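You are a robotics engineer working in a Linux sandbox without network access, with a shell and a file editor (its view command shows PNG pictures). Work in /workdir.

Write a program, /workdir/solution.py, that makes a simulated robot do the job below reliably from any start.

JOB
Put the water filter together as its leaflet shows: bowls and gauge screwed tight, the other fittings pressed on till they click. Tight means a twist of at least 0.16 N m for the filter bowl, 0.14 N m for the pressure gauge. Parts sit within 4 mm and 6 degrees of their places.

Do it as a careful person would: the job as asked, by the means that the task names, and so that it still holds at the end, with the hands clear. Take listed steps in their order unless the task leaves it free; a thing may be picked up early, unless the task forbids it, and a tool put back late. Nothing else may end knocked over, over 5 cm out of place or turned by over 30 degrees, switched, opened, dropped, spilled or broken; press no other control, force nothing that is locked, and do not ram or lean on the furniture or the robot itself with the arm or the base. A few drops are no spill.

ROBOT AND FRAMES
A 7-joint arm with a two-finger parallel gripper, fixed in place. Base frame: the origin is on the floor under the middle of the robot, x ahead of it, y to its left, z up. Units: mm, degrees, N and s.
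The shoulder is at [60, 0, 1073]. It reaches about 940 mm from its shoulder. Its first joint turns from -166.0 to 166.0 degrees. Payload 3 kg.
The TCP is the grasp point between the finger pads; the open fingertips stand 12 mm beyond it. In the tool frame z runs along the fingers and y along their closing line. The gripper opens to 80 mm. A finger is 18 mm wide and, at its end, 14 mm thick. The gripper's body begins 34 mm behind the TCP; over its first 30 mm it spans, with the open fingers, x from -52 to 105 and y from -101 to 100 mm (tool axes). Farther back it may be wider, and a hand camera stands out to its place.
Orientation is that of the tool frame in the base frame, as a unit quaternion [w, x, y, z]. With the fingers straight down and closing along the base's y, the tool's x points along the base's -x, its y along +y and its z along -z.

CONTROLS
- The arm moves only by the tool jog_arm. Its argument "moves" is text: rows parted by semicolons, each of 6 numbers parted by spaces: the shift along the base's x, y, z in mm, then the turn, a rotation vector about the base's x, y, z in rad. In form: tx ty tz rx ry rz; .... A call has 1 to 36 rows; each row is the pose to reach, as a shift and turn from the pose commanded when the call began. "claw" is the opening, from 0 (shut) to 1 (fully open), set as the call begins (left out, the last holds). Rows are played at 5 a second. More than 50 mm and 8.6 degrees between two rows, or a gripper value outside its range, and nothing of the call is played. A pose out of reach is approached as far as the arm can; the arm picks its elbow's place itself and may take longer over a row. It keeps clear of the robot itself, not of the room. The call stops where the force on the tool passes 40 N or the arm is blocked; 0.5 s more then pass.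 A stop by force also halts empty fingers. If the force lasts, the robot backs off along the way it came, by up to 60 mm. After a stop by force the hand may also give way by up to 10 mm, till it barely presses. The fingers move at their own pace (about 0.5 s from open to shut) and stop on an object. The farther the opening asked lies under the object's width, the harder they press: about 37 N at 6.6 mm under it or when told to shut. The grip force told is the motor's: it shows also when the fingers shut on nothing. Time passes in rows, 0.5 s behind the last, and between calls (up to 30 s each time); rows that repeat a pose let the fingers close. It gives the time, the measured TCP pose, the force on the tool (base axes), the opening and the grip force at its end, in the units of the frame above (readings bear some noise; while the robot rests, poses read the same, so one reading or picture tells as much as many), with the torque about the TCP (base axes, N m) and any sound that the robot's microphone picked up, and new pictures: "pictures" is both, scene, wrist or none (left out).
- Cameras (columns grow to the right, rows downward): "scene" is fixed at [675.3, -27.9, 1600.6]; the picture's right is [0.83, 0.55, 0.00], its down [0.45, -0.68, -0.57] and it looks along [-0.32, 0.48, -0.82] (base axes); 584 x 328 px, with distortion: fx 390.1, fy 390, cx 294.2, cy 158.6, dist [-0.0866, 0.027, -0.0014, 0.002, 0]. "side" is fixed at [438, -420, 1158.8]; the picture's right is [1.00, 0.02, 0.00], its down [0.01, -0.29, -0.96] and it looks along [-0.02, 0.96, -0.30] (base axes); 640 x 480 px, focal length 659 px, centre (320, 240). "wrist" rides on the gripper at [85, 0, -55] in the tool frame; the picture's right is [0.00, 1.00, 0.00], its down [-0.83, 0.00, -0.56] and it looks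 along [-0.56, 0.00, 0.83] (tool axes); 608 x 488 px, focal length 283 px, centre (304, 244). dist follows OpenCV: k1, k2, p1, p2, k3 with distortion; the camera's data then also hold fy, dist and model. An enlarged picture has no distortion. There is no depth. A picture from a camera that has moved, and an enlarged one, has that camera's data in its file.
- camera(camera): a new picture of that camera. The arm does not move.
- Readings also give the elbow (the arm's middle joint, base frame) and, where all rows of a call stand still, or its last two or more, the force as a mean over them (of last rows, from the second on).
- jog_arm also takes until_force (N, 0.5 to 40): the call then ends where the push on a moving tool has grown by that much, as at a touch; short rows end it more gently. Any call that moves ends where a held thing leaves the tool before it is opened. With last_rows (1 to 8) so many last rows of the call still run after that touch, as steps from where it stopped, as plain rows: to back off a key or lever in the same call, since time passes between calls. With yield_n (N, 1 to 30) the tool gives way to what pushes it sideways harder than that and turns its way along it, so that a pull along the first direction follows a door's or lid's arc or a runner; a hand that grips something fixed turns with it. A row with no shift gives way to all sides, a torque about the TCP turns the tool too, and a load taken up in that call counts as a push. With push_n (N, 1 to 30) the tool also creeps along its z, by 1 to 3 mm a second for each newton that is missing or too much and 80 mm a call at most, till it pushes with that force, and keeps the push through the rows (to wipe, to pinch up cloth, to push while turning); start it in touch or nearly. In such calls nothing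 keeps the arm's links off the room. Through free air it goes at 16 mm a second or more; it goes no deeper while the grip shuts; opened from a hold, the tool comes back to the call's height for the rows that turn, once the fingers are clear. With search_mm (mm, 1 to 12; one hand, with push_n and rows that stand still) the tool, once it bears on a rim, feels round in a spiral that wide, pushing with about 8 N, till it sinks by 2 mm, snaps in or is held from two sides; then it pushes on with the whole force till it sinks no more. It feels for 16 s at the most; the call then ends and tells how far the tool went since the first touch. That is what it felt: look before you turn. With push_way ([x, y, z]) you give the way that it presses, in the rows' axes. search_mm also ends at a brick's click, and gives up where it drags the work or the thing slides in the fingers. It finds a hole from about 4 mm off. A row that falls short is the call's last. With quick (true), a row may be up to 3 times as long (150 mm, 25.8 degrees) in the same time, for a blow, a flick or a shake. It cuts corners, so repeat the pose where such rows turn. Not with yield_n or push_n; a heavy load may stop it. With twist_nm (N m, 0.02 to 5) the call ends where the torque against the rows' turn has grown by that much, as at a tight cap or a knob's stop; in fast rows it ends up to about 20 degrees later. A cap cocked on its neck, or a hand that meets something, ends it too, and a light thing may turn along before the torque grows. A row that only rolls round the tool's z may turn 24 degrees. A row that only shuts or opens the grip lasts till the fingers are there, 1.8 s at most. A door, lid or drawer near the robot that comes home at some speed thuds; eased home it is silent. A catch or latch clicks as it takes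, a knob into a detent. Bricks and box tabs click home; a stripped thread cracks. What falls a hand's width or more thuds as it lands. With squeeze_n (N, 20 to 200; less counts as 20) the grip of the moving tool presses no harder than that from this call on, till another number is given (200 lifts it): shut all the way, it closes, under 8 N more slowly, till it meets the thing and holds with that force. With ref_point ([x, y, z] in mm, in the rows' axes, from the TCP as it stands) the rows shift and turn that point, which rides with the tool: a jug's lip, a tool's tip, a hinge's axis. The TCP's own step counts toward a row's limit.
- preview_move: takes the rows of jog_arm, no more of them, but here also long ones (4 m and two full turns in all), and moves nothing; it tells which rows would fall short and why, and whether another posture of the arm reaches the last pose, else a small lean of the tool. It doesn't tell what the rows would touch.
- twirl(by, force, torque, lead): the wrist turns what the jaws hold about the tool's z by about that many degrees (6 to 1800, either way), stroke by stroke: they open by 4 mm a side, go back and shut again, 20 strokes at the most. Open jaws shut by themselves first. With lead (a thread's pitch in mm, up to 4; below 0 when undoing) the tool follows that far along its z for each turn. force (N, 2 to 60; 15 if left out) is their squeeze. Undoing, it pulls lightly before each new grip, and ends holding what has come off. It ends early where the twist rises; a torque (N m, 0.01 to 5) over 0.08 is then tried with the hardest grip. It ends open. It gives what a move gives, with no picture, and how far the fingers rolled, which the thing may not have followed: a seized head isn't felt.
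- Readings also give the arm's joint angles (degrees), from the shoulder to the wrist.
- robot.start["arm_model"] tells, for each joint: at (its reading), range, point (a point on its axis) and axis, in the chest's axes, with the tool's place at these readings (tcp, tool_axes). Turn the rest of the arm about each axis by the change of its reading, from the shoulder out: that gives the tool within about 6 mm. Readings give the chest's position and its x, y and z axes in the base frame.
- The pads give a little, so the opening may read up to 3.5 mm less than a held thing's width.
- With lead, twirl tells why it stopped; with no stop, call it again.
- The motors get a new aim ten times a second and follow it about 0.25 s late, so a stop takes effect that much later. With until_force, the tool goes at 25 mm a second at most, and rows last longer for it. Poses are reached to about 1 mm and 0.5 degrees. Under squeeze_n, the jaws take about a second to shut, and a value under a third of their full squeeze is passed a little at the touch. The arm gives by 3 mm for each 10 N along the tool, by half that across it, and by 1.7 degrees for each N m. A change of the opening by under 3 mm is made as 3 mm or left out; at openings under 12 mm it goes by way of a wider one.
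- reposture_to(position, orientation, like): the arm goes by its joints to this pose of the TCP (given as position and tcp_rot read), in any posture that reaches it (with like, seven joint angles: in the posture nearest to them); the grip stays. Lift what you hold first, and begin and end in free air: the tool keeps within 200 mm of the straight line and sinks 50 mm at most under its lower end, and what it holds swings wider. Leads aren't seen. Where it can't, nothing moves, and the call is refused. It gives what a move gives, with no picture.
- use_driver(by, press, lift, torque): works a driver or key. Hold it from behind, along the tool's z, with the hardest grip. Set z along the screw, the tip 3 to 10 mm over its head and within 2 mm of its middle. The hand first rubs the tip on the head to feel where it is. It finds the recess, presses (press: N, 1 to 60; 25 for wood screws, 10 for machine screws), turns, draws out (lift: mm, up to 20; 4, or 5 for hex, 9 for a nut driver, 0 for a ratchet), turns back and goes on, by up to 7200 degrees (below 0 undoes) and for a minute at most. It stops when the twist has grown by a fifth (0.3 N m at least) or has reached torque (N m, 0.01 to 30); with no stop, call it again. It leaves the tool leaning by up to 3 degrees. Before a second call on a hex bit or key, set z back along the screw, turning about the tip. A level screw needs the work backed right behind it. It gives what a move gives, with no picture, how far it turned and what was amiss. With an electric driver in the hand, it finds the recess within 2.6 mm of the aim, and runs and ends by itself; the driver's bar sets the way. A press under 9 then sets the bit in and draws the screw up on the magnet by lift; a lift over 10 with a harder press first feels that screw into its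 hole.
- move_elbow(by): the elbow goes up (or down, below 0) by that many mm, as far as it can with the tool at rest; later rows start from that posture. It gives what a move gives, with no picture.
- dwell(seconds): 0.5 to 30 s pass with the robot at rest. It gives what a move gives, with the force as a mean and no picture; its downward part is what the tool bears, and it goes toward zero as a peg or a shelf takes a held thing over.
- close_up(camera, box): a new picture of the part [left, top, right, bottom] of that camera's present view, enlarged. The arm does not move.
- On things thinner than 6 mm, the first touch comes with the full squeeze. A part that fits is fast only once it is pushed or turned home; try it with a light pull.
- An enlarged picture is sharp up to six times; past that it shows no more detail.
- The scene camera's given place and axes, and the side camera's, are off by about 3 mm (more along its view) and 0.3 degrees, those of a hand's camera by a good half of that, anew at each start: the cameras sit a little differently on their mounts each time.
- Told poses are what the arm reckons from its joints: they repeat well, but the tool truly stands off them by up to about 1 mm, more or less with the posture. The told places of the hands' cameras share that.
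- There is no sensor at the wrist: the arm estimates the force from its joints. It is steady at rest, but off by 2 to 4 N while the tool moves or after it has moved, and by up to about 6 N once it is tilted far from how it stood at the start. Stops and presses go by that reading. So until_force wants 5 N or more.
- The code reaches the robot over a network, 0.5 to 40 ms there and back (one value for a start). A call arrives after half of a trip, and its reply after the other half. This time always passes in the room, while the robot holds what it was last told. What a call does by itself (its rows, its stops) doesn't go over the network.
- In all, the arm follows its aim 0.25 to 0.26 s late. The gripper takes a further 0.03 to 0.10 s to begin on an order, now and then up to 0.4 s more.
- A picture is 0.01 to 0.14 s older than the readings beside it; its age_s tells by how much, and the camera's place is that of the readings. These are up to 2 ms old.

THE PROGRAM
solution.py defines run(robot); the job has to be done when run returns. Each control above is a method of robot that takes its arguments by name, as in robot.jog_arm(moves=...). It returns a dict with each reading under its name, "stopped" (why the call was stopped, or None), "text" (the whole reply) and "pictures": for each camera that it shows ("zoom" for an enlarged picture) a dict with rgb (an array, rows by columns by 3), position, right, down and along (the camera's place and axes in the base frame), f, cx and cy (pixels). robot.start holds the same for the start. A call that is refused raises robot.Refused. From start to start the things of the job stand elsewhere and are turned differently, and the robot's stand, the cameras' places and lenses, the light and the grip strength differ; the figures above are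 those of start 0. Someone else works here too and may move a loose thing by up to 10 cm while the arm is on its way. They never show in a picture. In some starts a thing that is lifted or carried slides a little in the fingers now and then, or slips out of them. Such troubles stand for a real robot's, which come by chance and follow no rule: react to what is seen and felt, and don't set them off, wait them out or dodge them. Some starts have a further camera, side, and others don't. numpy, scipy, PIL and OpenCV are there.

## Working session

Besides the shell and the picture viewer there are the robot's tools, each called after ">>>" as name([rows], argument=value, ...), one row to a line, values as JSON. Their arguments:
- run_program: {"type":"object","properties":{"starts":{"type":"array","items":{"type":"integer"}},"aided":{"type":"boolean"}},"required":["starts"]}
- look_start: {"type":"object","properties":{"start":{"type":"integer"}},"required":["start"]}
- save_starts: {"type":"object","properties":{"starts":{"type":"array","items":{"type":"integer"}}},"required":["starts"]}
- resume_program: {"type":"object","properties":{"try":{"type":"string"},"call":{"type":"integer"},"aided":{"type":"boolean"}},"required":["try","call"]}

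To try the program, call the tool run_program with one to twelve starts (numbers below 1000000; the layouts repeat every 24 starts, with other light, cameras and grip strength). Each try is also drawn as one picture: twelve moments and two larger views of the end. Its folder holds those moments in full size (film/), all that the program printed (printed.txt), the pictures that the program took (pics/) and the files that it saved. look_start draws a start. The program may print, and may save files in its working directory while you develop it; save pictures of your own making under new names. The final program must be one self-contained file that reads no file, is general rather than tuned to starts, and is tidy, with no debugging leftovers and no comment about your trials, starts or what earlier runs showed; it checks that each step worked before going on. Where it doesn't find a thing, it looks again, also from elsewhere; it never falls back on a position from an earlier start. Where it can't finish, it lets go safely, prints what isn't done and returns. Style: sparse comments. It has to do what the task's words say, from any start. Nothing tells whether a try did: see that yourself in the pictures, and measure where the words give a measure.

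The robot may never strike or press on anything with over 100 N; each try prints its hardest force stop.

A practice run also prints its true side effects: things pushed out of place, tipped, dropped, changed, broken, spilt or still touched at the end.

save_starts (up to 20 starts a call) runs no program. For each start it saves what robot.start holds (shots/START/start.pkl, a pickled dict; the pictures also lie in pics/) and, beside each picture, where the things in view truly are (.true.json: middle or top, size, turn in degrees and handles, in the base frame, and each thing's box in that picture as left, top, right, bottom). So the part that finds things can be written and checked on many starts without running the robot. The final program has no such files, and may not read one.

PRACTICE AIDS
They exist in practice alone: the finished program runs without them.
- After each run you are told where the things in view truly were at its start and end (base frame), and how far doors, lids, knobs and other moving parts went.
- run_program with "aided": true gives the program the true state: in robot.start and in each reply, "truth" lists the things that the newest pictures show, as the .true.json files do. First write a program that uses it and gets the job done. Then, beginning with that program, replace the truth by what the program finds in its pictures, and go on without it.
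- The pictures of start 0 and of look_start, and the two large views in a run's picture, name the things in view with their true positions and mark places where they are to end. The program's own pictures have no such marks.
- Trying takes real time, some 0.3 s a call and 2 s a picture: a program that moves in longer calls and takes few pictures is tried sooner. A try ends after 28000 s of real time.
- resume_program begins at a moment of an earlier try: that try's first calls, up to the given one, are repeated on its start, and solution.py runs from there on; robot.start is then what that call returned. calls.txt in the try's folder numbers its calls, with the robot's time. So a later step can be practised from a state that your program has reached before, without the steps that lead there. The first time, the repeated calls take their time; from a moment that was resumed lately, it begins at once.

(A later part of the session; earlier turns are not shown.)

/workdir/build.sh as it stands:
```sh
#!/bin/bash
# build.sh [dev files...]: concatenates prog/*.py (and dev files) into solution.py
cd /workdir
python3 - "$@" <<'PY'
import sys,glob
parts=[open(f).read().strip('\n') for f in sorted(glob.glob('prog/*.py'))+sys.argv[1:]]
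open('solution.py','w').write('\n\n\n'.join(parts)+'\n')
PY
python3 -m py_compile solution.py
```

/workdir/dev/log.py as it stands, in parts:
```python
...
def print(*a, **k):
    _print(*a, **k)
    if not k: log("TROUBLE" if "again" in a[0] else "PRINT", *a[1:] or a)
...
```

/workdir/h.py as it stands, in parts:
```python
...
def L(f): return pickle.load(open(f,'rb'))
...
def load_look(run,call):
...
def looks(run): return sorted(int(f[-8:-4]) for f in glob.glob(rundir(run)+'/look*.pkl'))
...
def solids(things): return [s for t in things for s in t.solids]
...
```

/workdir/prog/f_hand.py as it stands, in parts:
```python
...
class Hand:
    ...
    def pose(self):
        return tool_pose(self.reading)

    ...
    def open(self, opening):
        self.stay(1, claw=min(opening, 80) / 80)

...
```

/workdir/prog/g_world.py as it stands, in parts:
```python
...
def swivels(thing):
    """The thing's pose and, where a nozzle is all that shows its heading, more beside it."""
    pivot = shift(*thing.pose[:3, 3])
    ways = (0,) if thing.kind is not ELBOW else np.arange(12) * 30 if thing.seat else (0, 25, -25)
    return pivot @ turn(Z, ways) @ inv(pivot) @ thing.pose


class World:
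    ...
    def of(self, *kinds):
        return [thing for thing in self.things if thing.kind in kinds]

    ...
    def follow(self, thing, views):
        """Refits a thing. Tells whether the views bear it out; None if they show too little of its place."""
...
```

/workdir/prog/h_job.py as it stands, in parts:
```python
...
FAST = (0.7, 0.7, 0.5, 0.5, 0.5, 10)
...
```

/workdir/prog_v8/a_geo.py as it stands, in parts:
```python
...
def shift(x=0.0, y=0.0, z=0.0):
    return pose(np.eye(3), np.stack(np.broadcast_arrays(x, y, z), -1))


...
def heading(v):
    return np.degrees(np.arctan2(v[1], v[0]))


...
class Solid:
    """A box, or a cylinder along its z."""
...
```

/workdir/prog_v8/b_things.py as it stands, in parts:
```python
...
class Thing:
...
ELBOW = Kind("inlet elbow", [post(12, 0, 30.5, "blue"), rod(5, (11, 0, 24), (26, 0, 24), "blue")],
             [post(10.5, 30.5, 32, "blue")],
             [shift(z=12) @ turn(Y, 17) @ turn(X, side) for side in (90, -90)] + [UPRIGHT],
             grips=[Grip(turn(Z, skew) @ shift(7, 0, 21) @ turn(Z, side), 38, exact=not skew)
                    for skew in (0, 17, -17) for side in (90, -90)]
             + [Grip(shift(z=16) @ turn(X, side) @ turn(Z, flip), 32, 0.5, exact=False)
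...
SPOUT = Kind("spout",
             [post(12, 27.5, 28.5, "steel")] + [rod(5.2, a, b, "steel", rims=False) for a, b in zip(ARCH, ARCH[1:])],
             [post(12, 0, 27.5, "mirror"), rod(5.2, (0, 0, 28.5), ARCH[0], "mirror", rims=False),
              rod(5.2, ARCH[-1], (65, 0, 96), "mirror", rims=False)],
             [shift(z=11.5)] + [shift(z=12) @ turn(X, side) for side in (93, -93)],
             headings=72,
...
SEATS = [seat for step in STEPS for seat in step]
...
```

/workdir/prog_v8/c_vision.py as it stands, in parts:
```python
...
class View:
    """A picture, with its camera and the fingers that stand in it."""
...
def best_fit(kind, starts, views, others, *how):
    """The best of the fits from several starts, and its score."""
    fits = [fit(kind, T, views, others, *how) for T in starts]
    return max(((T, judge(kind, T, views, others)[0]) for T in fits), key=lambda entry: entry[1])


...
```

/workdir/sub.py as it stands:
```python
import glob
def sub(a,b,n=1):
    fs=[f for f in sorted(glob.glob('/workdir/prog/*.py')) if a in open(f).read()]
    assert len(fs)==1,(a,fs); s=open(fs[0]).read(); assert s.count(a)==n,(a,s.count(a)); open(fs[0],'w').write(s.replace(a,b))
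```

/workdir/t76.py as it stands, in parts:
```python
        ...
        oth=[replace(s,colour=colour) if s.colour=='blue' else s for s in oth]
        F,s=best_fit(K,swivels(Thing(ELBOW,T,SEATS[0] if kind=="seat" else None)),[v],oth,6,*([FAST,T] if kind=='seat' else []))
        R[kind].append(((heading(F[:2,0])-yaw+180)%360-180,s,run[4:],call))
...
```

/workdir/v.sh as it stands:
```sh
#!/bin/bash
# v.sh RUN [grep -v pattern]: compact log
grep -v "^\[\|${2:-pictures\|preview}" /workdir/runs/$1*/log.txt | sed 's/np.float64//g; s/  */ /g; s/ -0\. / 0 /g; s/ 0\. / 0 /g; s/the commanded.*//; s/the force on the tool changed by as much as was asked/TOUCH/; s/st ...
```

```bash
cd /workdir && W=170 ./v.sh 076_start173 | sed 's/ q\[[^]]*\]//' | grep -v "^ #.* n[0-9]* {} " | head -62
```

```text
deliver inlet elbow seat
 base True score 0.72 share 0.31 moved [4.1 0.1 0 ] 0.1 err [ 5.3 -0.8 0 ] tilt 0.0/0 yaw -44.6/-44.0
 #596 n12 {uf: 8} p[354.7 510.1 809.9] F[0.7 -2.0 1.1] w38.1 g34 
 base True score 0.64 share 0.18 moved [0.2 0.2 0 ] 0.3 err [ 5.6 -0.6 0 ] tilt 0.0/0 yaw -44.9/-44.0
 in hand: err [ 3.3 0.4 -0.1] tilt 0.1/1 yaw 135.2/-44.0
 #598 n10 {uf: 6} p[355.1 509.9 796.7] F[0.9 -0.3 0.0] w38.3 g34 row 8: TOUCH; 
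 #599 n8 {push_n: 10 search_mm: 5} p[355.2 510.6 787.6] F[1.2 1.1 3.2] w38.3 g34 row 8: it sank and bears again or is held from two sides; 
 #600 n5 {push_n: 2} p[355.2 510.6 787.5] F[0.0 1.1 1.7] w38.3 g35 
 #601 n1 {claw: 0.6} p[355.0 510.5 786.6] F[-0.8 -0.8 1.1] w48.2 g0 
 base True score 0.70 share 0.27 moved [-0.4 -0.2 0 ] 0.4 err [ 5.2 -0.8 0 ] tilt 0.0/0 yaw -44.5/-44.0
 fit seat inlet elbow score 0.64>0.81 share 0.33 by [0.9 0.2 1.1] [-0. 0.3 -2.3] err [ 4. -0.1 -1. ] tilt 0.3/0 yaw 133.2/-44.0
 #604 n4 {claw: 0 squeeze_n: 20} p[355.2 510.4 846.4] F[0.2 -0.1 -0.3] w0.0 g5 
 #605 n20 {uf: 6} p[354.9 511.6 811.3] F[-0.5 1.0 2.1] w0.0 g5 row 14: TOUCH; 
 #606 n8 {push_n: 10} p[355.0 511.6 811.1] F[-2.3 0.9 10.1] w0.0 g5 
 #607 n8 {push_n: 17} p[354.9 512.0 810.9] F[-1.5 -0.4 17.5] w0.0 g5 
 #608 n8 {push_n: 24} p[354.8 511.8 810.0] F[-2.0 -2.3 23.6] w0.0 g5 heard: snap
 #609 n5 {push_n: 2} p[355.6 509.8 810.1] F[0.5 1.0 0.4] w0.0 g5 
 #610 n1 {claw: 0.6} p[355.1 510.8 810.1] F[-0.4 1.8 0.5] w48.4 g0 
 base True score 0.69 share 0.33 moved [-0.3 0 0 ] 0.0 err [ 4.9 -0.8 0 ] tilt 0.0/0 yaw -44.5/-44.0
 fit seat inlet elbow score 0.72>0.79 share 0.36 by [1.1 0.1 0.6] [-0. 0.3 0.8] err [ 3.4 -0.3 0.6] tilt 0.3/0 yaw 136.3/-44.0
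take spout at [458.9 196.6 814.4] -> seat cost 0.1 lean 77 grip 0
 #613 n1 {claw: 0.26} p[355.3 510.6 869.3] F[1.1 -0.4 1.7] w20.5 g0 
 #620 n14 {uf: 8} p[442.6 213.8 869.7] F[-1.3 -0.5 1.4] w20.5 g0 
 #621 n4 {claw: 0 squeeze_n: 60} p[442.7 213.9 869.7] F[-1.2 -0.2 1.3] w9.9 g34 
deliver spout seat
TROUBLE row 5: the held thing left the tool; 
 #625 n1 {claw: 0.12} p[467.0 251.5 903.9] F[-0.8 -0.4 0.2] w9.9 g0 
 #627 n1 {position: [467.3 251.5 1110.0] like: [31.68152250744885 -13.425093854925054 0.0 127.5876208581072 0.040106082911730526 65.73415677787305 60.03089632279802] orie
survey
 base True score 0.79 share 0.49 moved [-4.1 0.6 0 ] 0.1 err [ 0.8 -0.2 0 ] tilt 0.0/0 yaw -44.7/-44.0
 missing [] leaflets 2
take spout at [549.5 260.5 738.2] -> stub cost 7.1 lean 1082 grip 2
 #640 n1 {claw: 0.26} p[335.1 347.5 1099.4] F[2.1 1.6 0.7] w20.0 g0 
 #647 n13 {uf: 8} p[525.1 248.2 745.4] F[0.0 0.4 1.3] w20.0 g0 
 #648 n4 {claw: 0 squeeze_n: 60} p[525.1 248.2 745.5] F[0.1 0.8 1.2] w8.8 g34 
deliver spout stub
 base True score 0.57 share 0.18 moved [0.3 1.6 0 ] 0.1 err [1.3 0.9 0 ] tilt 0.0/0 yaw -44.5/-44.0
 in hand: err [-1.3 -0.1 2. ] tilt 0.4/1 yaw -134.3/-135.0
 #652 n12 {uf: 6} p[509.4 357.1 835.5] F[-3.3 1.1 1.2] w8.8 g34 row 11: TOUCH; 
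 #653 n8 {push_n: 4 search_mm: 5} p[508.1 356.4 826.4] F[-9.8 6.9 6.2] w8.8 g34 
 #654 n1 {claw: 0.26} p[508.0 356.4 826.5] F[-3.0 -1.0 3.6] w20.7 g0 
take spout at [484.7 340.3 836.9] -> seat cost 0.1 lean 77 grip 1
 #656 n1 {claw: 0.26} p[537.2 327.6 889.0] F[-1.8 -1.8 1.1] w20.7 g0 
 #663 n15 {uf: 8} p[502.2 357.9 892.1] F[0.5 -0.6 2.7] w20.7 g0 
 #664 n4 {claw: 0 squeeze_n: 60} p[502.6 357.7 892.2] F[1.5 -1.6 2.5] w9.5 g34 
 #665 n6 {uf: 7} p[502.6 358.0 900.3] F[0.0 0.7 -0.2] w9.5 g34 
deliver spout seat
 base True score 0.70 share 0.17 moved [-0.5 0.6 0 ] 0.1 err [0.8 1.2 0 ] tilt 0.0/0 yaw -44.7/-45.0
 in hand: err [-0.5 -0.3 0 ] tilt 0.2/1 yaw -44.9/-45.0
 #670 n12 {uf: 6} p[507.1 358.3 903.2] F[0.1 1.8 0.1] w9.5 g34 row 11: TOUCH; 
 #671 n8 {push_n: 4 search_mm: 5} p[508.7 357.2 892.3] F[-3.9 1.7 4.7] w9.7 g34 
 #672 n1 {claw: 0.3} p[508.6 357.1 892.3] F[-1.2 0.4 0.6] w24.6 g0 
 #674 n4 {claw: 0 squeeze_n: 60} p[520.8 344.1 904.0] F[-1.6 1.0 0.6] w9.2 g34 
 #675 n8 {push_n: 10} p[521.3 344.1 903.8] F[-4.0 -0.5 8.9] w9.2 g34 
 #676 n8 {push_n: 17} p[521.5 344.4 902.6] F[-7.0 -2.7 18.1] w9.2 g34 heard: snap
 #677 n5 {push_n: 2} p[520.6 344.1 902.8] F[-5.8 0.1 3.5] w9.2 g34 
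 #678 n1 {claw: 0.26} p[520.5 344.1 902.8] F[-1.6 1.9 0.6] w20.2 g0 
 base True score 0.72 share 0.29 moved [-0.4 -0.2 0 ] 0.2 err [0.4 1.1 0 ] tilt 0.0/0 yaw -44.5/-45.0
 fit seat spout score 0.50>0.48 share 0.45 by [ 0.1 -0.5 -0.2] [0.2 0 1. ] err [ 0.2 0.1 -1.2] tilt 0.2/0 yaw -43.5/-44.0
 #681 n1 {claw: 0.38} p[521.1 344.3 961.9] F[0.3 -0.8 2.2] w30.4 g0 
 #683 n1 {position: [521.5 344.40000000000003 1110.0] like: [36.738993463115655 3.2656029526815904 0.0 108.5113540452233 -0.03670879910550321 68.32858832363702 -119.91901
PRINT The filter is put together.
```

```bash
cd /workdir && export OMP_NUM_THREADS=1; cat > t85.py <<'EOF'
exec(open('/workdir/h.py').read())
cases=[c for c in L('tmp/elbows.pkl') if c[2]=='seat']
v0,w,held,d=load_look('076_start173',603); e=w.of(ELBOW)[0]; w.follow(w.base,[v0]); place=w.base.pose@SEATS[-2].place
print([ (t['centre'],t['yaw']) for t in d['truth'] if 'elbow' in t['name']])
for spread in [FAST,(0.7,0.7,4,0.5,0.5,10),(0.7,0.7,4,0.1,0.1,10),(2,2,4,0.1,0.1,10),(0.3,0.3,4,0.1,0.1,10),(3,3,0.3,0.1,0.1,10)]:
    R=[]
    for run,call,kind,vd,T,oth,yaw in cases:
        v=View.__new__(View); v.__dict__.update(vd); v.rgb=np.float32(v.rgb); v.fingers=[Solid(**s) for s in vd['fingers']]; oth=[Solid(**s) for s in oth]
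        F,s=best_fit(ELBOW,swivels(Thing(ELBOW,T)),[v],oth,6,spread,T)
        R.append(((heading(F[:2,0])-yaw+180)%360-180,F[2,3]-T[2,3]))
    R=np.array(R); F,s=best_fit(ELBOW,[place],[v0],w.solids([e]),6,spread,place); F2,s=best_fit(ELBOW,[shift(z=2)@place],[v0],w.solids([e]),6,spread,place)
    print(spread,'mean %.2f sd %.2f max %.1f dz %.1f+-%.1f'%(R[:,0].mean(),R[:,0].std(),np.abs(R[:,0]).max(),R[:,1].mean(),R[:,1].std()),'| pre',round(heading(F[:2,0]),1),(F-place)[:3,3],'| +2:',round(heading(F2[:2,0]),1),(F2-place)[:3,3])
EOF
python3 t85.py
```

```text
[([351.0, 511.0, 780.0], -44.0)]
(0.7, 0.7, 0.5, 0.5, 0.5, 10) mean -0.66 sd 0.80 max 2.3 dz 0.4+-0.2 | pre 133.2 [-0.8  0.5  1.1] | +2: 134.7 [-1.3  0.   2.2]
(0.7, 0.7, 4, 0.5, 0.5, 10) mean -0.36 sd 0.71 max 2.0 dz 0.6+-0.4 | pre 134.9 [-1.3 -0.   2.3] | +2: 134.9 [-1.3 -0.   2.3]
(0.7, 0.7, 4, 0.1, 0.1, 10) mean 0.02 sd 0.73 max 2.2 dz 0.6+-0.4 | pre 135.3 [-1.4  0.   2.3] | +2: 135.4 [-1.4  0.   2.3]
(2, 2, 4, 0.1, 0.1, 10) mean -0.35 sd 0.67 max 1.9 dz 0.9+-0.4 | pre 134.7 [-1.9 -0.4  2.6] | +2: 134.7 [-1.9 -0.4  2.6]
(0.3, 0.3, 4, 0.1, 0.1, 10) mean 0.55 sd 0.63 max 2.4 dz 0.4+-0.6 | pre 136.2 [-0.7  0.5  1.9] | +2: 136.2 [-0.7  0.5  1.9]
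(3, 3, 0.3, 0.1, 0.1, 10) mean -0.96 sd 0.88 max 3.7 dz 0.3+-0.1 | pre 132.8 [-0.5  1.1  0.4] | +2: 134.2 [-1.7 -0.1  2.2]
```

```bash
cd /workdir && export OMP_NUM_THREADS=1; cat > t86.py <<'EOF'
exec(open('/workdir/h.py').read())
for sp in [FAST,(0.7,0.7,4,0.2,0.2,10)]:
  o=[]
  for d in sorted(glob.glob('runs/07[14]*')):
    run=d[5:]; c=looks(run)[-1]; v,w,held,D=load_look(run,c); t=[t for t in w.of(SPOUT) if t.seat]
    if not t: continue
    t=t[0]; w.follow(w.base,[v]); place=w.base.pose@t.seat.place
    F,s=best_fit(SPOUT,[place],[v],w.solids([t]),6,sp,place); tr=[x for x in D['truth'] if x['name']=='filter spout']
    if tr: o.append(f"{(heading(F[:2,0])-tr[0]['yaw']+180)%360-180:.1f}/{s:.2f}")
  print(sp,*o)
EOF
python3 t86.py
```

```text
(0.7, 0.7, 0.5, 0.5, 0.5, 10) 0.0/0.45 -0.2/0.47 -1.7/0.48 -2.0/0.45 0.6/0.43 -0.1/0.51 0.2/0.48 0.6/0.51 -1.1/0.51 0.3/0.52 -0.4/0.52 0.2/0.47 0.3/0.51 0.5/0.49 0.0/0.48 0.6/0.43 -0.1/0.50 1.2/0.46 -0.1/0.54 0.1/0.41 1.7/0.42 0.4/0.50 0.1/0.53
(0.7, 0.7, 4, 0.2, 0.2, 10) -0.5/0.49 -0.1/0.49 -1.3/0.54 -0.8/0.49 0.6/0.42 -0.1/0.53 0.1/0.52 -0.3/0.53 -0.2/0.55 -0.5/0.51 0.3/0.52 -0.2/0.47 -0.9/0.52 0.3/0.50 -1.5/0.47 -1.0/0.47 -0.3/0.50 1.2/0.49 -0.3/0.50 -1.6/0.43 -0.5/0.50 0.9/0.50 -0.4/0.52
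```

```bash
cd /workdir && export OMP_NUM_THREADS=1; python3 - <<'EOF'
from sub import sub
sub('''ON_POST = (0.7, 0.7, 4, 0.5, 0.5, 5)
FAST = (0.7, 0.7, 0.5, 0.5, 0.5, 10)
''','')
sub('''TUMBLED = (30, 30, 10, 20, 20, 30)
''','''TUMBLED = (30, 30, 10, 20, 20, 30)
ON_POST = (0.7, 0.7, 4, 0.2, 0.2, 10)
''')
sub('''        spread = FAST if thing.seat.is_fast else ON_POST
        T, score = best_fit(thing.kind, swivels(thing), views, others, 6, spread, thing.pose)
''','''        T, score = best_fit(thing.kind, swivels(thing), views, others, 6, ON_POST, thing.pose)
''')
sub("6, (0.7, 0.7, 4, 0.5, 0.5, 20), starts[0])","6, ON_POST, starts[0])")
sub("if score > 0.5 and not thing.kind.is_round and","if score > 0.4 and not thing.kind.is_round and")
EOF
sed -i 's/\[FAST,T\]/[ON_POST,T]/' t76.py; rm -rf prog_v9 && cp -r prog prog_v9 && ./build.sh dev/log.py
```

```text
(no output)
```

>>> run_program(starts=[180,181,182,183,184,185,186,187,188,189,190,191], aided=true)

```text
start 180: the program ran to its end; ended at 1286 s after 622 calls; force stops 1, the hardest at 40 N; side effects: none; picture: runs/077_start180/film.png
truly, at the start (base frame, mm): filter base middle [404.0, 468.0, 770.0], turned -43.0 degrees; cartridge seal middle [254.0, 336.0, 736.0], turned 154.0 degrees; sediment cartridge middle [98.0, 590.0, 777.0], turned 115.0 degrees; cartridge seal middle [302.0, 671.0, 736.0], turned 155.0 degrees; carbon cartridge middle [230.0, 607.0, 777.0], turned -133.0 degrees; cartridge seal middle [180.0, 490.0, 736.0], turned -22.0 degrees; ceramic cartridge middle [501.0, 620.0, 777.0], turned -126.0 degrees; filter bowl middle [673.0, 421.0, 758.0], turned 178.0 degrees; filter bowl middle [552.0, 567.0, 758.0], turned -5.0 degrees; filter bowl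 middle [535.0, 323.0, 758.0], turned 50.0 degrees; inlet elbow middle [158.0, 646.0, 740.0], turned -46.0 degrees; pressure gauge middle [420.0, 668.0, 744.0], turned 141.0 degrees; drain cap middle [186.0, 403.0, 740.0], turned 90.0 degrees; tap knob middle [255.0, 443.0, 742.0], turned 124.0 degrees; filter spout middle [388.0, 281.0, 815.0], turned -34.0 degrees; spout holder middle [385.0, 283.0, 743.0], turned -34.0 degrees
truly, at the end (base frame, mm): filter base middle [403.0, 466.0, 770.0], turned -43.0 degrees; cartridge seal middle [421.0, 486.0, 784.0], turned -62.0 degrees; sediment cartridge middle [359.0, 543.0, 837.0], turned 57.0 degrees; cartridge seal middle [359.0, 543.0, 784.0], turned 111.0 degrees; carbon cartridge middle [421.0, 485.0, 837.0], turned -155.0 degrees; cartridge seal middle [483.0, 428.0, 784.0], turned -35.0 degrees; ceramic cartridge middle [483.0, 428.0, 837.0], turned -83.0 degrees; filter bowl middle [421.0, 485.0, 828.0], turned 54.0 degrees; filter bowl middle [358.0, 543.0, 828.0], turned 126.0 degrees; filter bowl middle [483.0, 428.0, 828.0], turned -6.0 degrees; inlet elbow middle [293.0, 511.0, 778.0], turned -44.0 degrees; pressure gauge middle [336.0, 471.0, 776.0], turned -7.0 degrees; drain cap middle [375.0, 435.0, 772.0], turned -42.0 degrees; tap knob middle [413.0, 400.0, 774.0], turned 98.0 degrees; filter spout middle [473.0, 345.0, 836.0], turned -43.0 degrees; spout holder middle [386.0, 284.0, 743.0], turned -35.0 degrees
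Looking again: stopped in row 4: the held thing left the tool; the commanded pose is now the measured one
The filter is put together.

start 181: the program ran to its end; ended at 1241 s after 595 calls; force stops 0; side effects: none; picture: runs/077_start181/film.png
truly, at the start (base frame, mm): filter base middle [456.0, 600.0, 770.0], turned -48.0 degrees; cartridge seal middle [417.0, 460.0, 736.0], turned -133.0 degrees; sediment cartridge middle [342.0, 546.0, 777.0], turned -51.0 degrees; cartridge seal middle [356.0, 398.0, 736.0], turned -154.0 degrees; carbon cartridge middle [266.0, 793.0, 777.0], turned -141.0 degrees; cartridge seal middle [326.0, 449.0, 736.0], turned -83.0 degrees; ceramic cartridge middle [492.0, 715.0, 777.0], turned 136.0 degrees; filter bowl middle [690.0, 458.0, 758.0], turned 109.0 degrees; filter bowl middle [604.0, 408.0, 758.0], turned -70.0 degrees; filter bowl middle [467.0, 377.0, 758.0], turned 150.0 degrees; inlet elbow middle [237.0, 705.0, 740.0], turned 32.0 degrees; pressure gauge middle [367.0, 804.0, 744.0], turned -118.0 degrees; drain cap middle [54.0, 716.0, 740.0], turned 58.0 degrees; tap knob middle [245.0, 527.0, 742.0], turned 150.0 degrees; filter spout middle [418.0, 310.0, 815.0], turned -45.0 degrees
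truly, at the end (base frame, mm): filter base middle [455.0, 595.0, 770.0], turned -48.0 degrees; cartridge seal middle [531.0, 551.0, 784.0], turned -1.0 degrees; sediment cartridge middle [417.0, 675.0, 837.0], turned -174.0 degrees; cartridge seal middle [474.0, 613.0, 784.0], turned -100.0 degrees; carbon cartridge middle [474.0, 613.0, 837.0], turned -143.0 degrees; cartridge seal middle [417.0, 675.0, 784.0], turned 138.0 degrees; ceramic cartridge middle [531.0, 551.0, 837.0], turned 87.0 degrees; filter bowl middle [532.0, 550.0, 828.0], turned -48.0 degrees; filter bowl middle [474.0, 613.0, 828.0], turned -77.0 degrees; filter bowl middle [417.0, 676.0, 828.0], turned -152.0 degrees; inlet elbow middle [349.0, 649.0, 778.0], turned -47.0 degrees; pressure gauge middle [389.0, 605.0, 776.0], turned -151.0 degrees; drain cap middle [424.0, 567.0, 772.0], turned -81.0 degrees; tap knob middle [459.0, 529.0, 774.0], turned -2.0 degrees; filter spout middle [514.0, 469.0, 836.0], turned -47.0 degrees; spout holder middle [416.0, 313.0, 743.0], turned -45.0 degrees
Looking again: the seal isn't where it was
The filter is put together.

start 182: the program ran to its end; ended at 1262 s after 615 calls; force stops 0; side effects: none; picture: runs/077_start182/film.png
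truly, at the start (base frame, mm): filter base middle [690.0, -21.0, 770.0], turned -96.0 degrees; cartridge seal middle [518.0, -29.0, 736.0], turned -159.0 degrees; sediment cartridge middle [816.0, -51.0, 777.0], turned 177.0 degrees; cartridge seal middle [452.0, 38.0, 736.0], turned -32.0 degrees; carbon cartridge middle [814.0, 217.0, 777.0], turned -102.0 degrees; cartridge seal middle [690.0, 204.0, 736.0], turned 108.0 degrees; ceramic cartridge middle [540.0, 119.0, 777.0], turned -141.0 degrees; filter bowl middle [781.0, -267.0, 758.0], turned 22.0 degrees; filter bowl middle [819.0, -118.0, 758.0], turned 125.0 degrees; filter bowl middle [616.0, -215.0, 758.0], turned -5.0 degrees; inlet elbow middle [461.0, 146.0, 740.0], turned 33.0 degrees; pressure gauge middle [489.0, 262.0, 744.0], turned 127.0 degrees; drain cap middle [825.0, 21.0, 740.0], turned -136.0 degrees; tap knob middle [514.0, 23.0, 742.0], turned 11.0 degrees; filter spout middle [485.0, -169.0, 815.0], turned -88.0 degrees; spout holder middle [485.0, -165.0, 743.0], turned -88.0 degrees
truly, at the end (base frame, mm): filter base middle [684.0, -21.0, 770.0], turned -96.0 degrees; cartridge seal middle [702.0, -108.0, 784.0], turned 2.0 degrees; sediment cartridge middle [718.0, 61.0, 837.0], turned -23.0 degrees; cartridge seal middle [710.0, -23.0, 784.0], turned 80.0 degrees; carbon cartridge middle [710.0, -24.0, 837.0], turned 162.0 degrees; cartridge seal middle [718.0, 61.0, 784.0], turned 26.0 degrees; ceramic cartridge middle [702.0, -108.0, 837.0], turned -56.0 degrees; filter bowl middle [718.0, 61.0, 828.0], turned -38.0 degrees; filter bowl middle [702.0, -108.0, 828.0], turned -13.0 degrees; filter bowl middle [710.0, -23.0, 828.0], turned -55.0 degrees; inlet elbow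 middle [653.0, 93.0, 778.0], turned -96.0 degrees; pressure gauge middle [647.0, 35.0, 776.0], turned -103.0 degrees; drain cap middle [642.0, -17.0, 772.0], turned -51.0 degrees; tap knob middle [637.0, -69.0, 774.0], turned 39.0 degrees; filter spout middle [629.0, -150.0, 836.0], turned -96.0 degrees; spout holder middle [485.0, -165.0, 743.0], turned -88.0 degrees
The filter is put together.

start 183: the program ran to its end; ended at 1307 s after 651 calls; force stops 0; side effects: none; picture: runs/077_start183/film.png
truly, at the start (base frame, mm): filter base middle [537.0, 581.0, 770.0], turned 117.0 degrees; cartridge seal middle [349.0, 802.0, 736.0], turned -69.0 degrees; sediment cartridge middle [368.0, 717.0, 777.0], turned 100.0 degrees; cartridge seal middle [265.0, 549.0, 736.0], turned 100.0 degrees; carbon cartridge middle [454.0, 792.0, 777.0], turned 67.0 degrees; cartridge seal middle [257.0, 624.0, 736.0], turned 157.0 degrees; ceramic cartridge middle [183.0, 650.0, 777.0], turned -27.0 degrees; filter bowl middle [764.0, 489.0, 758.0], turned -177.0 degrees; filter bowl middle [651.0, 397.0, 796.0], turned 64.0 degrees; filter bowl middle [596.0, 313.0, 796.0], turned 41.0 degrees; inlet elbow middle [357.0, 386.0, 740.0], turned 127.0 degrees; pressure gauge middle [411.0, 459.0, 744.0], turned 43.0 degrees; drain cap middle [350.0, 468.0, 740.0], turned 155.0 degrees; tap knob middle [533.0, 227.0, 742.0], turned -172.0 degrees; filter spout middle [454.0, 338.0, 815.0], turned -26.0 degrees
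truly, at the end (base frame, mm): filter base middle [436.0, 558.0, 770.0], turned -9.0 degrees; cartridge seal middle [523.0, 571.0, 784.0], turned -38.0 degrees; sediment cartridge middle [356.0, 598.0, 837.0], turned -164.0 degrees; cartridge seal middle [356.0, 598.0, 784.0], turned 139.0 degrees; carbon cartridge middle [439.0, 584.0, 837.0], turned 137.0 degrees; cartridge seal middle [439.0, 584.0, 784.0], turned 164.0 degrees; ceramic cartridge middle [523.0, 570.0, 837.0], turned -79.0 degrees; filter bowl middle [524.0, 571.0, 828.0], turned -38.0 degrees; filter bowl middle [356.0, 597.0, 828.0], turned 56.0 degrees; filter bowl middle [440.0, 584.0, 828.0], turned 62.0 degrees; inlet elbow middle [320.0, 535.0, 778.0], turned -10.0 degrees; pressure gauge middle [378.0, 525.0, 776.0], turned -119.0 degrees; drain cap middle [429.0, 517.0, 772.0], turned 123.0 degrees; tap knob middle [480.0, 509.0, 774.0], turned 104.0 degrees; filter spout middle [561.0, 496.0, 836.0], turned -9.0 degrees; spout holder middle [450.0, 339.0, 743.0], turned -26.0 degrees
Looking again: stopped in row 17: the held thing left the tool; the commanded pose is now the measured one
Looking again: the inlet elbow doesn't stand right on its stub
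Looking again: not to be seen: inlet elbow
The filter is put together.

start 184: the program ran to its end; ended at 1163 s after 575 calls; force stops 0; side effects: none; picture: runs/077_start184/film.png
truly, at the start (base frame, mm): filter base middle [424.0, 573.0, 770.0], turned -45.0 degrees; cartridge seal middle [337.0, 818.0, 736.0], turned -101.0 degrees; sediment cartridge middle [176.0, 685.0, 777.0], turned -98.0 degrees; cartridge seal middle [227.0, 429.0, 736.0], turned -46.0 degrees; carbon cartridge middle [296.0, 695.0, 777.0], turned -61.0 degrees; cartridge seal middle [520.0, 663.0, 736.0], turned 39.0 degrees; ceramic cartridge middle [153.0, 508.0, 777.0], turned -87.0 degrees; filter bowl middle [451.0, 385.0, 758.0], turned -48.0 degrees; filter bowl middle [315.0, 488.0, 758.0], turned -53.0 degrees; filter bowl middle [638.0, 526.0, 758.0], turned 99.0 degrees; inlet elbow middle [157.0, 595.0, 740.0], turned 25.0 degrees; pressure gauge middle [115.0, 642.0, 744.0], turned 170.0 degrees; drain cap middle [354.0, 383.0, 740.0], turned 139.0 degrees; tap knob middle [287.0, 345.0, 742.0], turned -32.0 degrees; filter spout middle [412.0, 275.0, 815.0], turned -51.0 degrees; spout holder middle [410.0, 278.0, 743.0], turned -51.0 degrees
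truly, at the end (base frame, mm): filter base middle [421.0, 570.0, 770.0], turned -47.0 degrees; cartridge seal middle [498.0, 526.0, 784.0], turned 123.0 degrees; sediment cartridge middle [382.0, 650.0, 837.0], turned -172.0 degrees; cartridge seal middle [382.0, 649.0, 784.0], turned -77.0 degrees; carbon cartridge middle [440.0, 588.0, 837.0], turned 59.0 degrees; cartridge seal middle [440.0, 588.0, 784.0], turned -80.0 degrees; ceramic cartridge middle [498.0, 526.0, 837.0], turned -162.0 degrees; filter bowl middle [498.0, 526.0, 828.0], turned 118.0 degrees; filter bowl middle [440.0, 588.0, 828.0], turned 149.0 degrees; filter bowl middle [382.0, 650.0, 828.0], turned -83.0 degrees; inlet elbow middle [315.0, 622.0, 778.0], turned -47.0 degrees; pressure gauge middle [355.0, 579.0, 776.0], turned 18.0 degrees; drain cap middle [391.0, 541.0, 772.0], turned -74.0 degrees; tap knob middle [426.0, 503.0, 774.0], turned -167.0 degrees; filter spout middle [482.0, 444.0, 836.0], turned -47.0 degrees; spout holder middle [411.0, 278.0, 743.0], turned -51.0 degrees
The filter is put together.

start 185: the program ran to its end; ended at 1225 s after 594 calls; force stops 0; side effects: none; picture: runs/077_start185/film.png
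truly, at the start (base frame, mm): filter base middle [460.0, 467.0, 770.0], turned -45.0 degrees; cartridge seal middle [521.0, 608.0, 736.0], turned -120.0 degrees; sediment cartridge middle [347.0, 354.0, 777.0], turned 174.0 degrees; cartridge seal middle [622.0, 503.0, 736.0], turned 32.0 degrees; carbon cartridge middle [253.0, 572.0, 777.0], turned 149.0 degrees; cartridge seal middle [368.0, 601.0, 736.0], turned 138.0 degrees; ceramic cartridge middle [310.0, 623.0, 777.0], turned 61.0 degrees; filter bowl middle [719.0, 396.0, 758.0], turned 123.0 degrees; filter bowl middle [600.0, 357.0, 758.0], turned 44.0 degrees; filter bowl middle [555.0, 220.0, 758.0], turned -71.0 degrees; inlet elbow middle [418.0, 708.0, 740.0], turned 101.0 degrees; pressure gauge middle [270.0, 481.0, 744.0], turned 76.0 degrees; drain cap middle [422.0, 335.0, 740.0], turned -178.0 degrees; tap knob middle [323.0, 423.0, 742.0], turned -22.0 degrees; filter spout middle [426.0, 210.0, 815.0], turned -33.0 degrees; jar lid middle [137.0, 648.0, 738.0], turned 45.0 degrees
truly, at the end (base frame, mm): filter base middle [460.0, 469.0, 770.0], turned -44.0 degrees; cartridge seal middle [417.0, 547.0, 784.0], turned -30.0 degrees; sediment cartridge middle [417.0, 547.0, 837.0], turned -20.0 degrees; cartridge seal middle [478.0, 487.0, 784.0], turned 109.0 degrees; carbon cartridge middle [478.0, 488.0, 837.0], turned 135.0 degrees; cartridge seal middle [538.0, 429.0, 784.0], turned -5.0 degrees; ceramic cartridge middle [539.0, 429.0, 837.0], turned -102.0 degrees; filter bowl middle [417.0, 547.0, 828.0], turned -9.0 degrees; filter bowl middle [539.0, 429.0, 828.0], turned 106.0 degrees; filter bowl middle [478.0, 488.0, 828.0], turned 16.0 degrees; inlet elbow middle [351.0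, 516.0, 778.0], turned -45.0 degrees; pressure gauge middle [393.0, 475.0, 776.0], turned -133.0 degrees; drain cap middle [431.0, 439.0, 772.0], turned -59.0 degrees; tap knob middle [468.0, 403.0, 774.0], turned 9.0 degrees; filter spout middle [526.0, 346.0, 836.0], turned -44.0 degrees; spout holder middle [423.0, 212.0, 743.0], turned -33.0 degrees
The filter is put together.

start 186: the program ran to its end; ended at 1145 s after 548 calls; force stops 0; side effects: none; picture: runs/077_start186/film.png
truly, at the start (base frame, mm): filter base middle [495.0, 502.0, 770.0], turned -45.0 degrees; cartridge seal middle [557.0, 609.0, 736.0], turned -170.0 degrees; sediment cartridge middle [319.0, 459.0, 777.0], turned -3.0 degrees; cartridge seal middle [366.0, 685.0, 736.0], turned 32.0 degrees; carbon cartridge middle [669.0, 504.0, 777.0], turned 167.0 degrees; cartridge seal middle [301.0, 653.0, 736.0], turned 93.0 degrees; ceramic cartridge middle [258.0, 499.0, 777.0], turned -56.0 degrees; filter bowl middle [743.0, 415.0, 758.0], turned -12.0 degrees; filter bowl middle [651.0, 357.0, 758.0], turned -46.0 degrees; filter bowl middle [579.0, 283.0, 758.0], turned -40.0 degrees; inlet elbow middle [220.0, 557.0, 740.0], turned 54.0 degrees; pressure gauge middle [373.0, 411.0, 744.0], turned 38.0 degrees; drain cap middle [273.0, 698.0, 740.0], turned 25.0 degrees; tap knob middle [243.0, 425.0, 742.0], turned 140.0 degrees; filter spout middle [487.0, 234.0, 815.0], turned -27.0 degrees; spout holder middle [484.0, 236.0, 743.0], turned -27.0 degrees
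truly, at the end (base frame, mm): filter base middle [492.0, 501.0, 770.0], turned -45.0 degrees; cartridge seal middle [450.0, 579.0, 784.0], turned -51.0 degrees; sediment cartridge middle [450.0, 580.0, 837.0], turned 148.0 degrees; cartridge seal middle [510.0, 520.0, 784.0], turned -120.0 degrees; carbon cartridge middle [510.0, 520.0, 837.0], turned -103.0 degrees; cartridge seal middle [570.0, 460.0, 784.0], turned -86.0 degrees; ceramic cartridge middle [570.0, 460.0, 837.0], turned 79.0 degrees; filter bowl middle [570.0, 460.0, 828.0], turned -20.0 degrees; filter bowl middle [510.0, 520.0, 828.0], turned -15.0 degrees; filter bowl middle [450.0, 580.0, 828.0], turned -90.0 degrees; inlet elbow middle [384.0, 550.0, 778.0], turned -46.0 degrees; pressure gauge middle [425.0, 508.0, 776.0], turned -36.0 degrees; drain cap middle [462.0, 472.0, 772.0], turned -65.0 degrees; tap knob middle [499.0, 435.0, 774.0], turned -40.0 degrees; filter spout middle [557.0, 377.0, 836.0], turned -45.0 degrees; spout holder middle [483.0, 234.0, 743.0], turned -25.0 degrees
Looking again: the seal isn't where it was
The filter is put together.

start 187: the program ran to its end; ended at 1232 s after 580 calls; force stops 0; side effects: none; picture: runs/077_start187/film.png
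truly, at the start (base frame, mm): filter base middle [389.0, 608.0, 770.0], turned -45.0 degrees; cartridge seal middle [140.0, 706.0, 736.0], turned 44.0 degrees; sediment cartridge middle [397.0, 790.0, 777.0], turned 20.0 degrees; cartridge seal middle [166.0, 758.0, 736.0], turned 76.0 degrees; carbon cartridge middle [240.0, 769.0, 777.0], turned -61.0 degrees; cartridge seal middle [167.0, 648.0, 736.0], turned 159.0 degrees; ceramic cartridge middle [52.0, 669.0, 777.0], turned -58.0 degrees; filter bowl middle [594.0, 520.0, 758.0], turned -37.0 degrees; filter bowl middle [510.0, 670.0, 758.0], turned 104.0 degrees; filter bowl middle [478.0, 399.0, 796.0], turned 23.0 degrees; inlet elbow middle [325.0, 467.0, 740.0], turned 163.0 degrees; pressure gauge middle [286.0, 515.0, 744.0], turned 49.0 degrees; drain cap middle [223.0, 447.0, 740.0], turned 179.0 degrees; tap knob middle [251.0, 562.0, 742.0], turned 117.0 degrees; filter spout middle [388.0, 311.0, 815.0], turned -36.0 degrees; spout holder middle [385.0, 313.0, 743.0], turned -36.0 degrees
truly, at the end (base frame, mm): filter base middle [389.0, 608.0, 770.0], turned -44.0 degrees; cartridge seal middle [407.0, 626.0, 784.0], turned -179.0 degrees; sediment cartridge middle [346.0, 685.0, 837.0], turned -74.0 degrees; cartridge seal middle [346.0, 686.0, 784.0], turned 46.0 degrees; carbon cartridge middle [407.0, 626.0, 837.0], turned -75.0 degrees; cartridge seal middle [468.0, 568.0, 784.0], turned 98.0 degrees; ceramic cartridge middle [468.0, 568.0, 837.0], turned 137.0 degrees; filter bowl middle [468.0, 568.0, 828.0], turned 1.0 degrees; filter bowl middle [346.0, 686.0, 828.0], turned -134.0 degrees; filter bowl middle [407.0, 627.0, 828.0], turned 130.0 degrees; inlet elbow middle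 [280.0, 655.0, 778.0], turned -45.0 degrees; pressure gauge middle [322.0, 614.0, 776.0], turned -10.0 degrees; drain cap middle [360.0, 578.0, 772.0], turned 16.0 degrees; tap knob middle [397.0, 542.0, 774.0], turned 163.0 degrees; filter spout middle [455.0, 485.0, 836.0], turned -44.0 degrees; spout holder middle [385.0, 313.0, 743.0], turned -36.0 degrees
The filter is put together.

start 188: the program ran to its end; ended at 1482 s after 731 calls; force stops 0; side effects: none; picture: runs/077_start188/film.png
truly, at the start (base frame, mm): filter base middle [460.0, 608.0, 770.0], turned -45.0 degrees; cartridge seal middle [200.0, 522.0, 736.0], turned -62.0 degrees; sediment cartridge middle [148.0, 648.0, 777.0], turned 31.0 degrees; cartridge seal middle [362.0, 748.0, 736.0], turned 95.0 degrees; carbon cartridge middle [335.0, 821.0, 777.0], turned 111.0 degrees; cartridge seal middle [199.0, 703.0, 736.0], turned 107.0 degrees; ceramic cartridge middle [283.0, 707.0, 777.0], turned -47.0 degrees; filter bowl middle [604.0, 663.0, 758.0], turned -69.0 degrees; filter bowl middle [638.0, 465.0, 758.0], turned 125.0 degrees; filter bowl middle [516.0, 383.0, 758.0], turned -46.0 degrees; inlet elbow middle [425.0, 803.0, 740.0], turned -20.0 degrees; pressure gauge middle [284.0, 516.0, 744.0], turned -30.0 degrees; drain cap middle [344.0, 548.0, 740.0], turned -136.0 degrees; tap knob middle [367.0, 471.0, 742.0], turned 100.0 degrees; filter spout middle [427.0, 342.0, 815.0], turned -59.0 degrees; spout holder middle [425.0, 345.0, 743.0], turned -59.0 degrees
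truly, at the end (base frame, mm): filter base middle [460.0, 541.0, 770.0], turned -66.0 degrees; cartridge seal middle [450.0, 629.0, 784.0], turned -13.0 degrees; sediment cartridge middle [450.0, 629.0, 837.0], turned -96.0 degrees; cartridge seal middle [518.0, 474.0, 784.0], turned 59.0 degrees; carbon cartridge middle [484.0, 551.0, 837.0], turned -180.0 degrees; cartridge seal middle [484.0, 551.0, 784.0], turned 70.0 degrees; ceramic cartridge middle [518.0, 474.0, 837.0], turned 113.0 degrees; filter bowl middle [484.0, 551.0, 828.0], turned -6.0 degrees; filter bowl middle [518.0, 473.0, 828.0], turned -48.0 degrees; filter bowl middle [450.0, 629.0, 828.0], turned -136.0 degrees; inlet elbow middle [377.0, 625.0, 778.0], turned -67.0 degrees; pressure gauge middle [401.0, 572.0, 776.0], turned -141.0 degrees; drain cap middle [421.0, 524.0, 772.0], turned -128.0 degrees; tap knob middle [442.0, 476.0, 774.0], turned 139.0 degrees; filter spout middle [475.0, 402.0, 836.0], turned -67.0 degrees; spout holder middle [426.0, 345.0, 743.0], turned -59.0 degrees
Looking again: the filter bowl isn't where it was
Looking again: stopped in row 6: the held thing left the tool; the commanded pose is now the measured one
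The filter is put together.

start 189: the program ran to its end; ended at 1228 s after 610 calls; force stops 0; side effects: none; picture: runs/077_start189/film.png
truly, at the start (base frame, mm): filter base middle [415.0, 501.0, 770.0], turned -41.0 degrees; cartridge seal middle [172.0, 489.0, 736.0], turned -78.0 degrees; sediment cartridge middle [521.0, 583.0, 777.0], turned -97.0 degrees; cartridge seal middle [88.0, 475.0, 736.0], turned 96.0 degrees; carbon cartridge middle [266.0, 459.0, 777.0], turned -126.0 degrees; cartridge seal middle [238.0, 563.0, 736.0], turned 65.0 degrees; ceramic cartridge middle [245.0, 334.0, 777.0], turned 36.0 degrees; filter bowl middle [429.0, 661.0, 758.0], turned 133.0 degrees; filter bowl middle [649.0, 420.0, 758.0], turned 153.0 degrees; filter bowl middle [518.0, 273.0, 758.0], turned 117.0 degrees; inlet elbow middle [249.0, 700.0, 740.0], turned -109.0 degrees; pressure gauge middle [29.0, 572.0, 744.0], turned -85.0 degrees; drain cap middle [307.0, 325.0, 740.0], turned -134.0 degrees; tap knob middle [467.0, 147.0, 742.0], turned -154.0 degrees; filter spout middle [407.0, 221.0, 815.0], turned -42.0 degrees; spout holder middle [405.0, 224.0, 743.0], turned -42.0 degrees
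truly, at the end (base frame, mm): filter base middle [412.0, 497.0, 770.0], turned -42.0 degrees; cartridge seal middle [429.0, 516.0, 784.0], turned -45.0 degrees; sediment cartridge middle [366.0, 572.0, 837.0], turned 41.0 degrees; cartridge seal middle [492.0, 460.0, 784.0], turned -53.0 degrees; carbon cartridge middle [429.0, 516.0, 837.0], turned -153.0 degrees; cartridge seal middle [365.0, 572.0, 784.0], turned 7.0 degrees; ceramic cartridge middle [493.0, 460.0, 837.0], turned 175.0 degrees; filter bowl middle [493.0, 460.0, 828.0], turned -11.0 degrees; filter bowl middle [365.0, 573.0, 828.0], turned -11.0 degrees; filter bowl middle [429.0, 516.0, 828.0], turned -41.0 degrees; inlet elbow middle [301.0, 539.0, 778.0], turned -38.0 degrees; pressure gauge middle [345.0, 500.0, 776.0], turned 39.0 degrees; drain cap middle [384.0, 465.0, 772.0], turned 125.0 degrees; tap knob middle [423.0, 431.0, 774.0], turned 71.0 degrees; filter spout middle [484.0, 377.0, 836.0], turned -42.0 degrees; spout holder middle [404.0, 224.0, 743.0], turned -42.0 degrees
The filter is put together.

start 190: the program ran to its end; ended at 1536 s after 756 calls; force stops 0; side effects: none; picture: runs/077_start190/film.png
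truly, at the start (base frame, mm): filter base middle [489.0, 558.0, 770.0], turned -40.0 degrees; cartridge seal middle [229.0, 586.0, 736.0], turned -64.0 degrees; sediment cartridge middle [104.0, 656.0, 777.0], turned -98.0 degrees; cartridge seal middle [437.0, 420.0, 736.0], turned -22.0 degrees; carbon cartridge middle [417.0, 783.0, 777.0], turned 120.0 degrees; cartridge seal middle [298.0, 555.0, 736.0], turned -73.0 degrees; ceramic cartridge middle [519.0, 718.0, 777.0], turned 21.0 degrees; filter bowl middle [704.0, 458.0, 758.0], turned -1.0 degrees; filter bowl middle [617.0, 636.0, 758.0], turned 116.0 degrees; filter bowl middle [583.0, 330.0, 758.0], turned 144.0 degrees; inlet elbow middle [307.0, 636.0, 740.0], turned 81.0 degrees; pressure gauge middle [273.0, 753.0, 744.0], turned 130.0 degrees; drain cap middle [433.0, 349.0, 740.0], turned -99.0 degrees; tap knob middle [358.0, 460.0, 742.0], turned -40.0 degrees; filter spout middle [503.0, 270.0, 815.0], turned -35.0 degrees; spout holder middle [500.0, 272.0, 743.0], turned -35.0 degrees
truly, at the end (base frame, mm): filter base middle [464.0, 516.0, 770.0], turned -40.0 degrees; cartridge seal middle [480.0, 536.0, 784.0], turned 56.0 degrees; sediment cartridge middle [416.0, 591.0, 837.0], turned 172.0 degrees; cartridge seal middle [545.0, 481.0, 784.0], turned 0.0 degrees; carbon cartridge middle [481.0, 536.0, 837.0], turned 171.0 degrees; cartridge seal middle [416.0, 591.0, 784.0], turned -82.0 degrees; ceramic cartridge middle [545.0, 481.0, 837.0], turned 70.0 degrees; filter bowl middle [416.0, 591.0, 828.0], turned 13.0 degrees; filter bowl middle [481.0, 536.0, 828.0], turned 22.0 degrees; filter bowl middle [546.0, 481.0, 828.0], turned -15.0 degrees; inlet elbow middle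 [352.0, 556.0, 778.0], turned -40.0 degrees; pressure gauge middle [397.0, 518.0, 776.0], turned 30.0 degrees; drain cap middle [437.0, 484.0, 772.0], turned -5.0 degrees; tap knob middle [477.0, 450.0, 774.0], turned -19.0 degrees; filter spout middle [539.0, 398.0, 836.0], turned -40.0 degrees; spout holder middle [500.0, 271.0, 743.0], turned -34.0 degrees
Looking again: stopped in row 4: the held thing left the tool; the commanded pose is now the measured one
Looking again: stopped in row 4: the held thing left the tool; the commanded pose is now the measured one
Looking again: the inlet elbow doesn't stand right on its stub
The filter is put together.

start 191: the program ran to its end; ended at 1094 s after 548 calls; force stops 0; side effects: none; picture: runs/077_start191/film.png
truly, at the start (base frame, mm): filter base middle [443.0, 650.0, 770.0], turned -68.0 degrees; cartridge seal middle [290.0, 481.0, 736.0], turned -48.0 degrees; sediment cartridge middle [127.0, 734.0, 777.0], turned -53.0 degrees; cartridge seal middle [212.0, 752.0, 736.0], turned 41.0 degrees; carbon cartridge middle [317.0, 827.0, 777.0], turned -157.0 degrees; cartridge seal middle [227.0, 535.0, 736.0], turned 124.0 degrees; ceramic cartridge middle [76.0, 694.0, 777.0], turned -168.0 degrees; filter bowl middle [660.0, 523.0, 758.0], turned 68.0 degrees; filter bowl middle [416.0, 443.0, 758.0], turned -4.0 degrees; filter bowl middle [566.0, 428.0, 758.0], turned 112.0 degrees; inlet elbow middle [160.0, 678.0, 740.0], turned 4.0 degrees; pressure gauge middle [300.0, 565.0, 744.0], turned -99.0 degrees; drain cap middle [117.0, 559.0, 740.0], turned -30.0 degrees; tap knob middle [162.0, 526.0, 742.0], turned 27.0 degrees; filter spout middle [396.0, 297.0, 815.0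], turned -43.0 degrees
truly, at the end (base frame, mm): filter base middle [445.0, 649.0, 770.0], turned -69.0 degrees; cartridge seal middle [438.0, 738.0, 784.0], turned 33.0 degrees; sediment cartridge middle [438.0, 737.0, 837.0], turned -2.0 degrees; cartridge seal middle [469.0, 658.0, 784.0], turned -43.0 degrees; carbon cartridge middle [469.0, 659.0, 837.0], turned 164.0 degrees; cartridge seal middle [499.0, 580.0, 784.0], turned 117.0 degrees; ceramic cartridge middle [500.0, 580.0, 837.0], turned -146.0 degrees; filter bowl middle [500.0, 580.0, 828.0], turned -47.0 degrees; filter bowl middle [438.0, 738.0, 829.0], turned -163.0 degrees; filter bowl middle [469.0, 659.0, 828.0], turned -39.0 degrees; inlet elbow middle [365.0, 737.0, 778.0], turned -69.0 degrees; pressure gauge middle [387.0, 682.0, 776.0], turned -107.0 degrees; drain cap middle [405.0, 634.0, 772.0], turned -158.0 degrees; tap knob middle [424.0, 586.0, 774.0], turned 155.0 degrees; filter spout middle [454.0, 510.0, 836.0], turned -69.0 degrees; spout holder middle [393.0, 299.0, 743.0], turned -43.0 degrees
The filter is put together.
```

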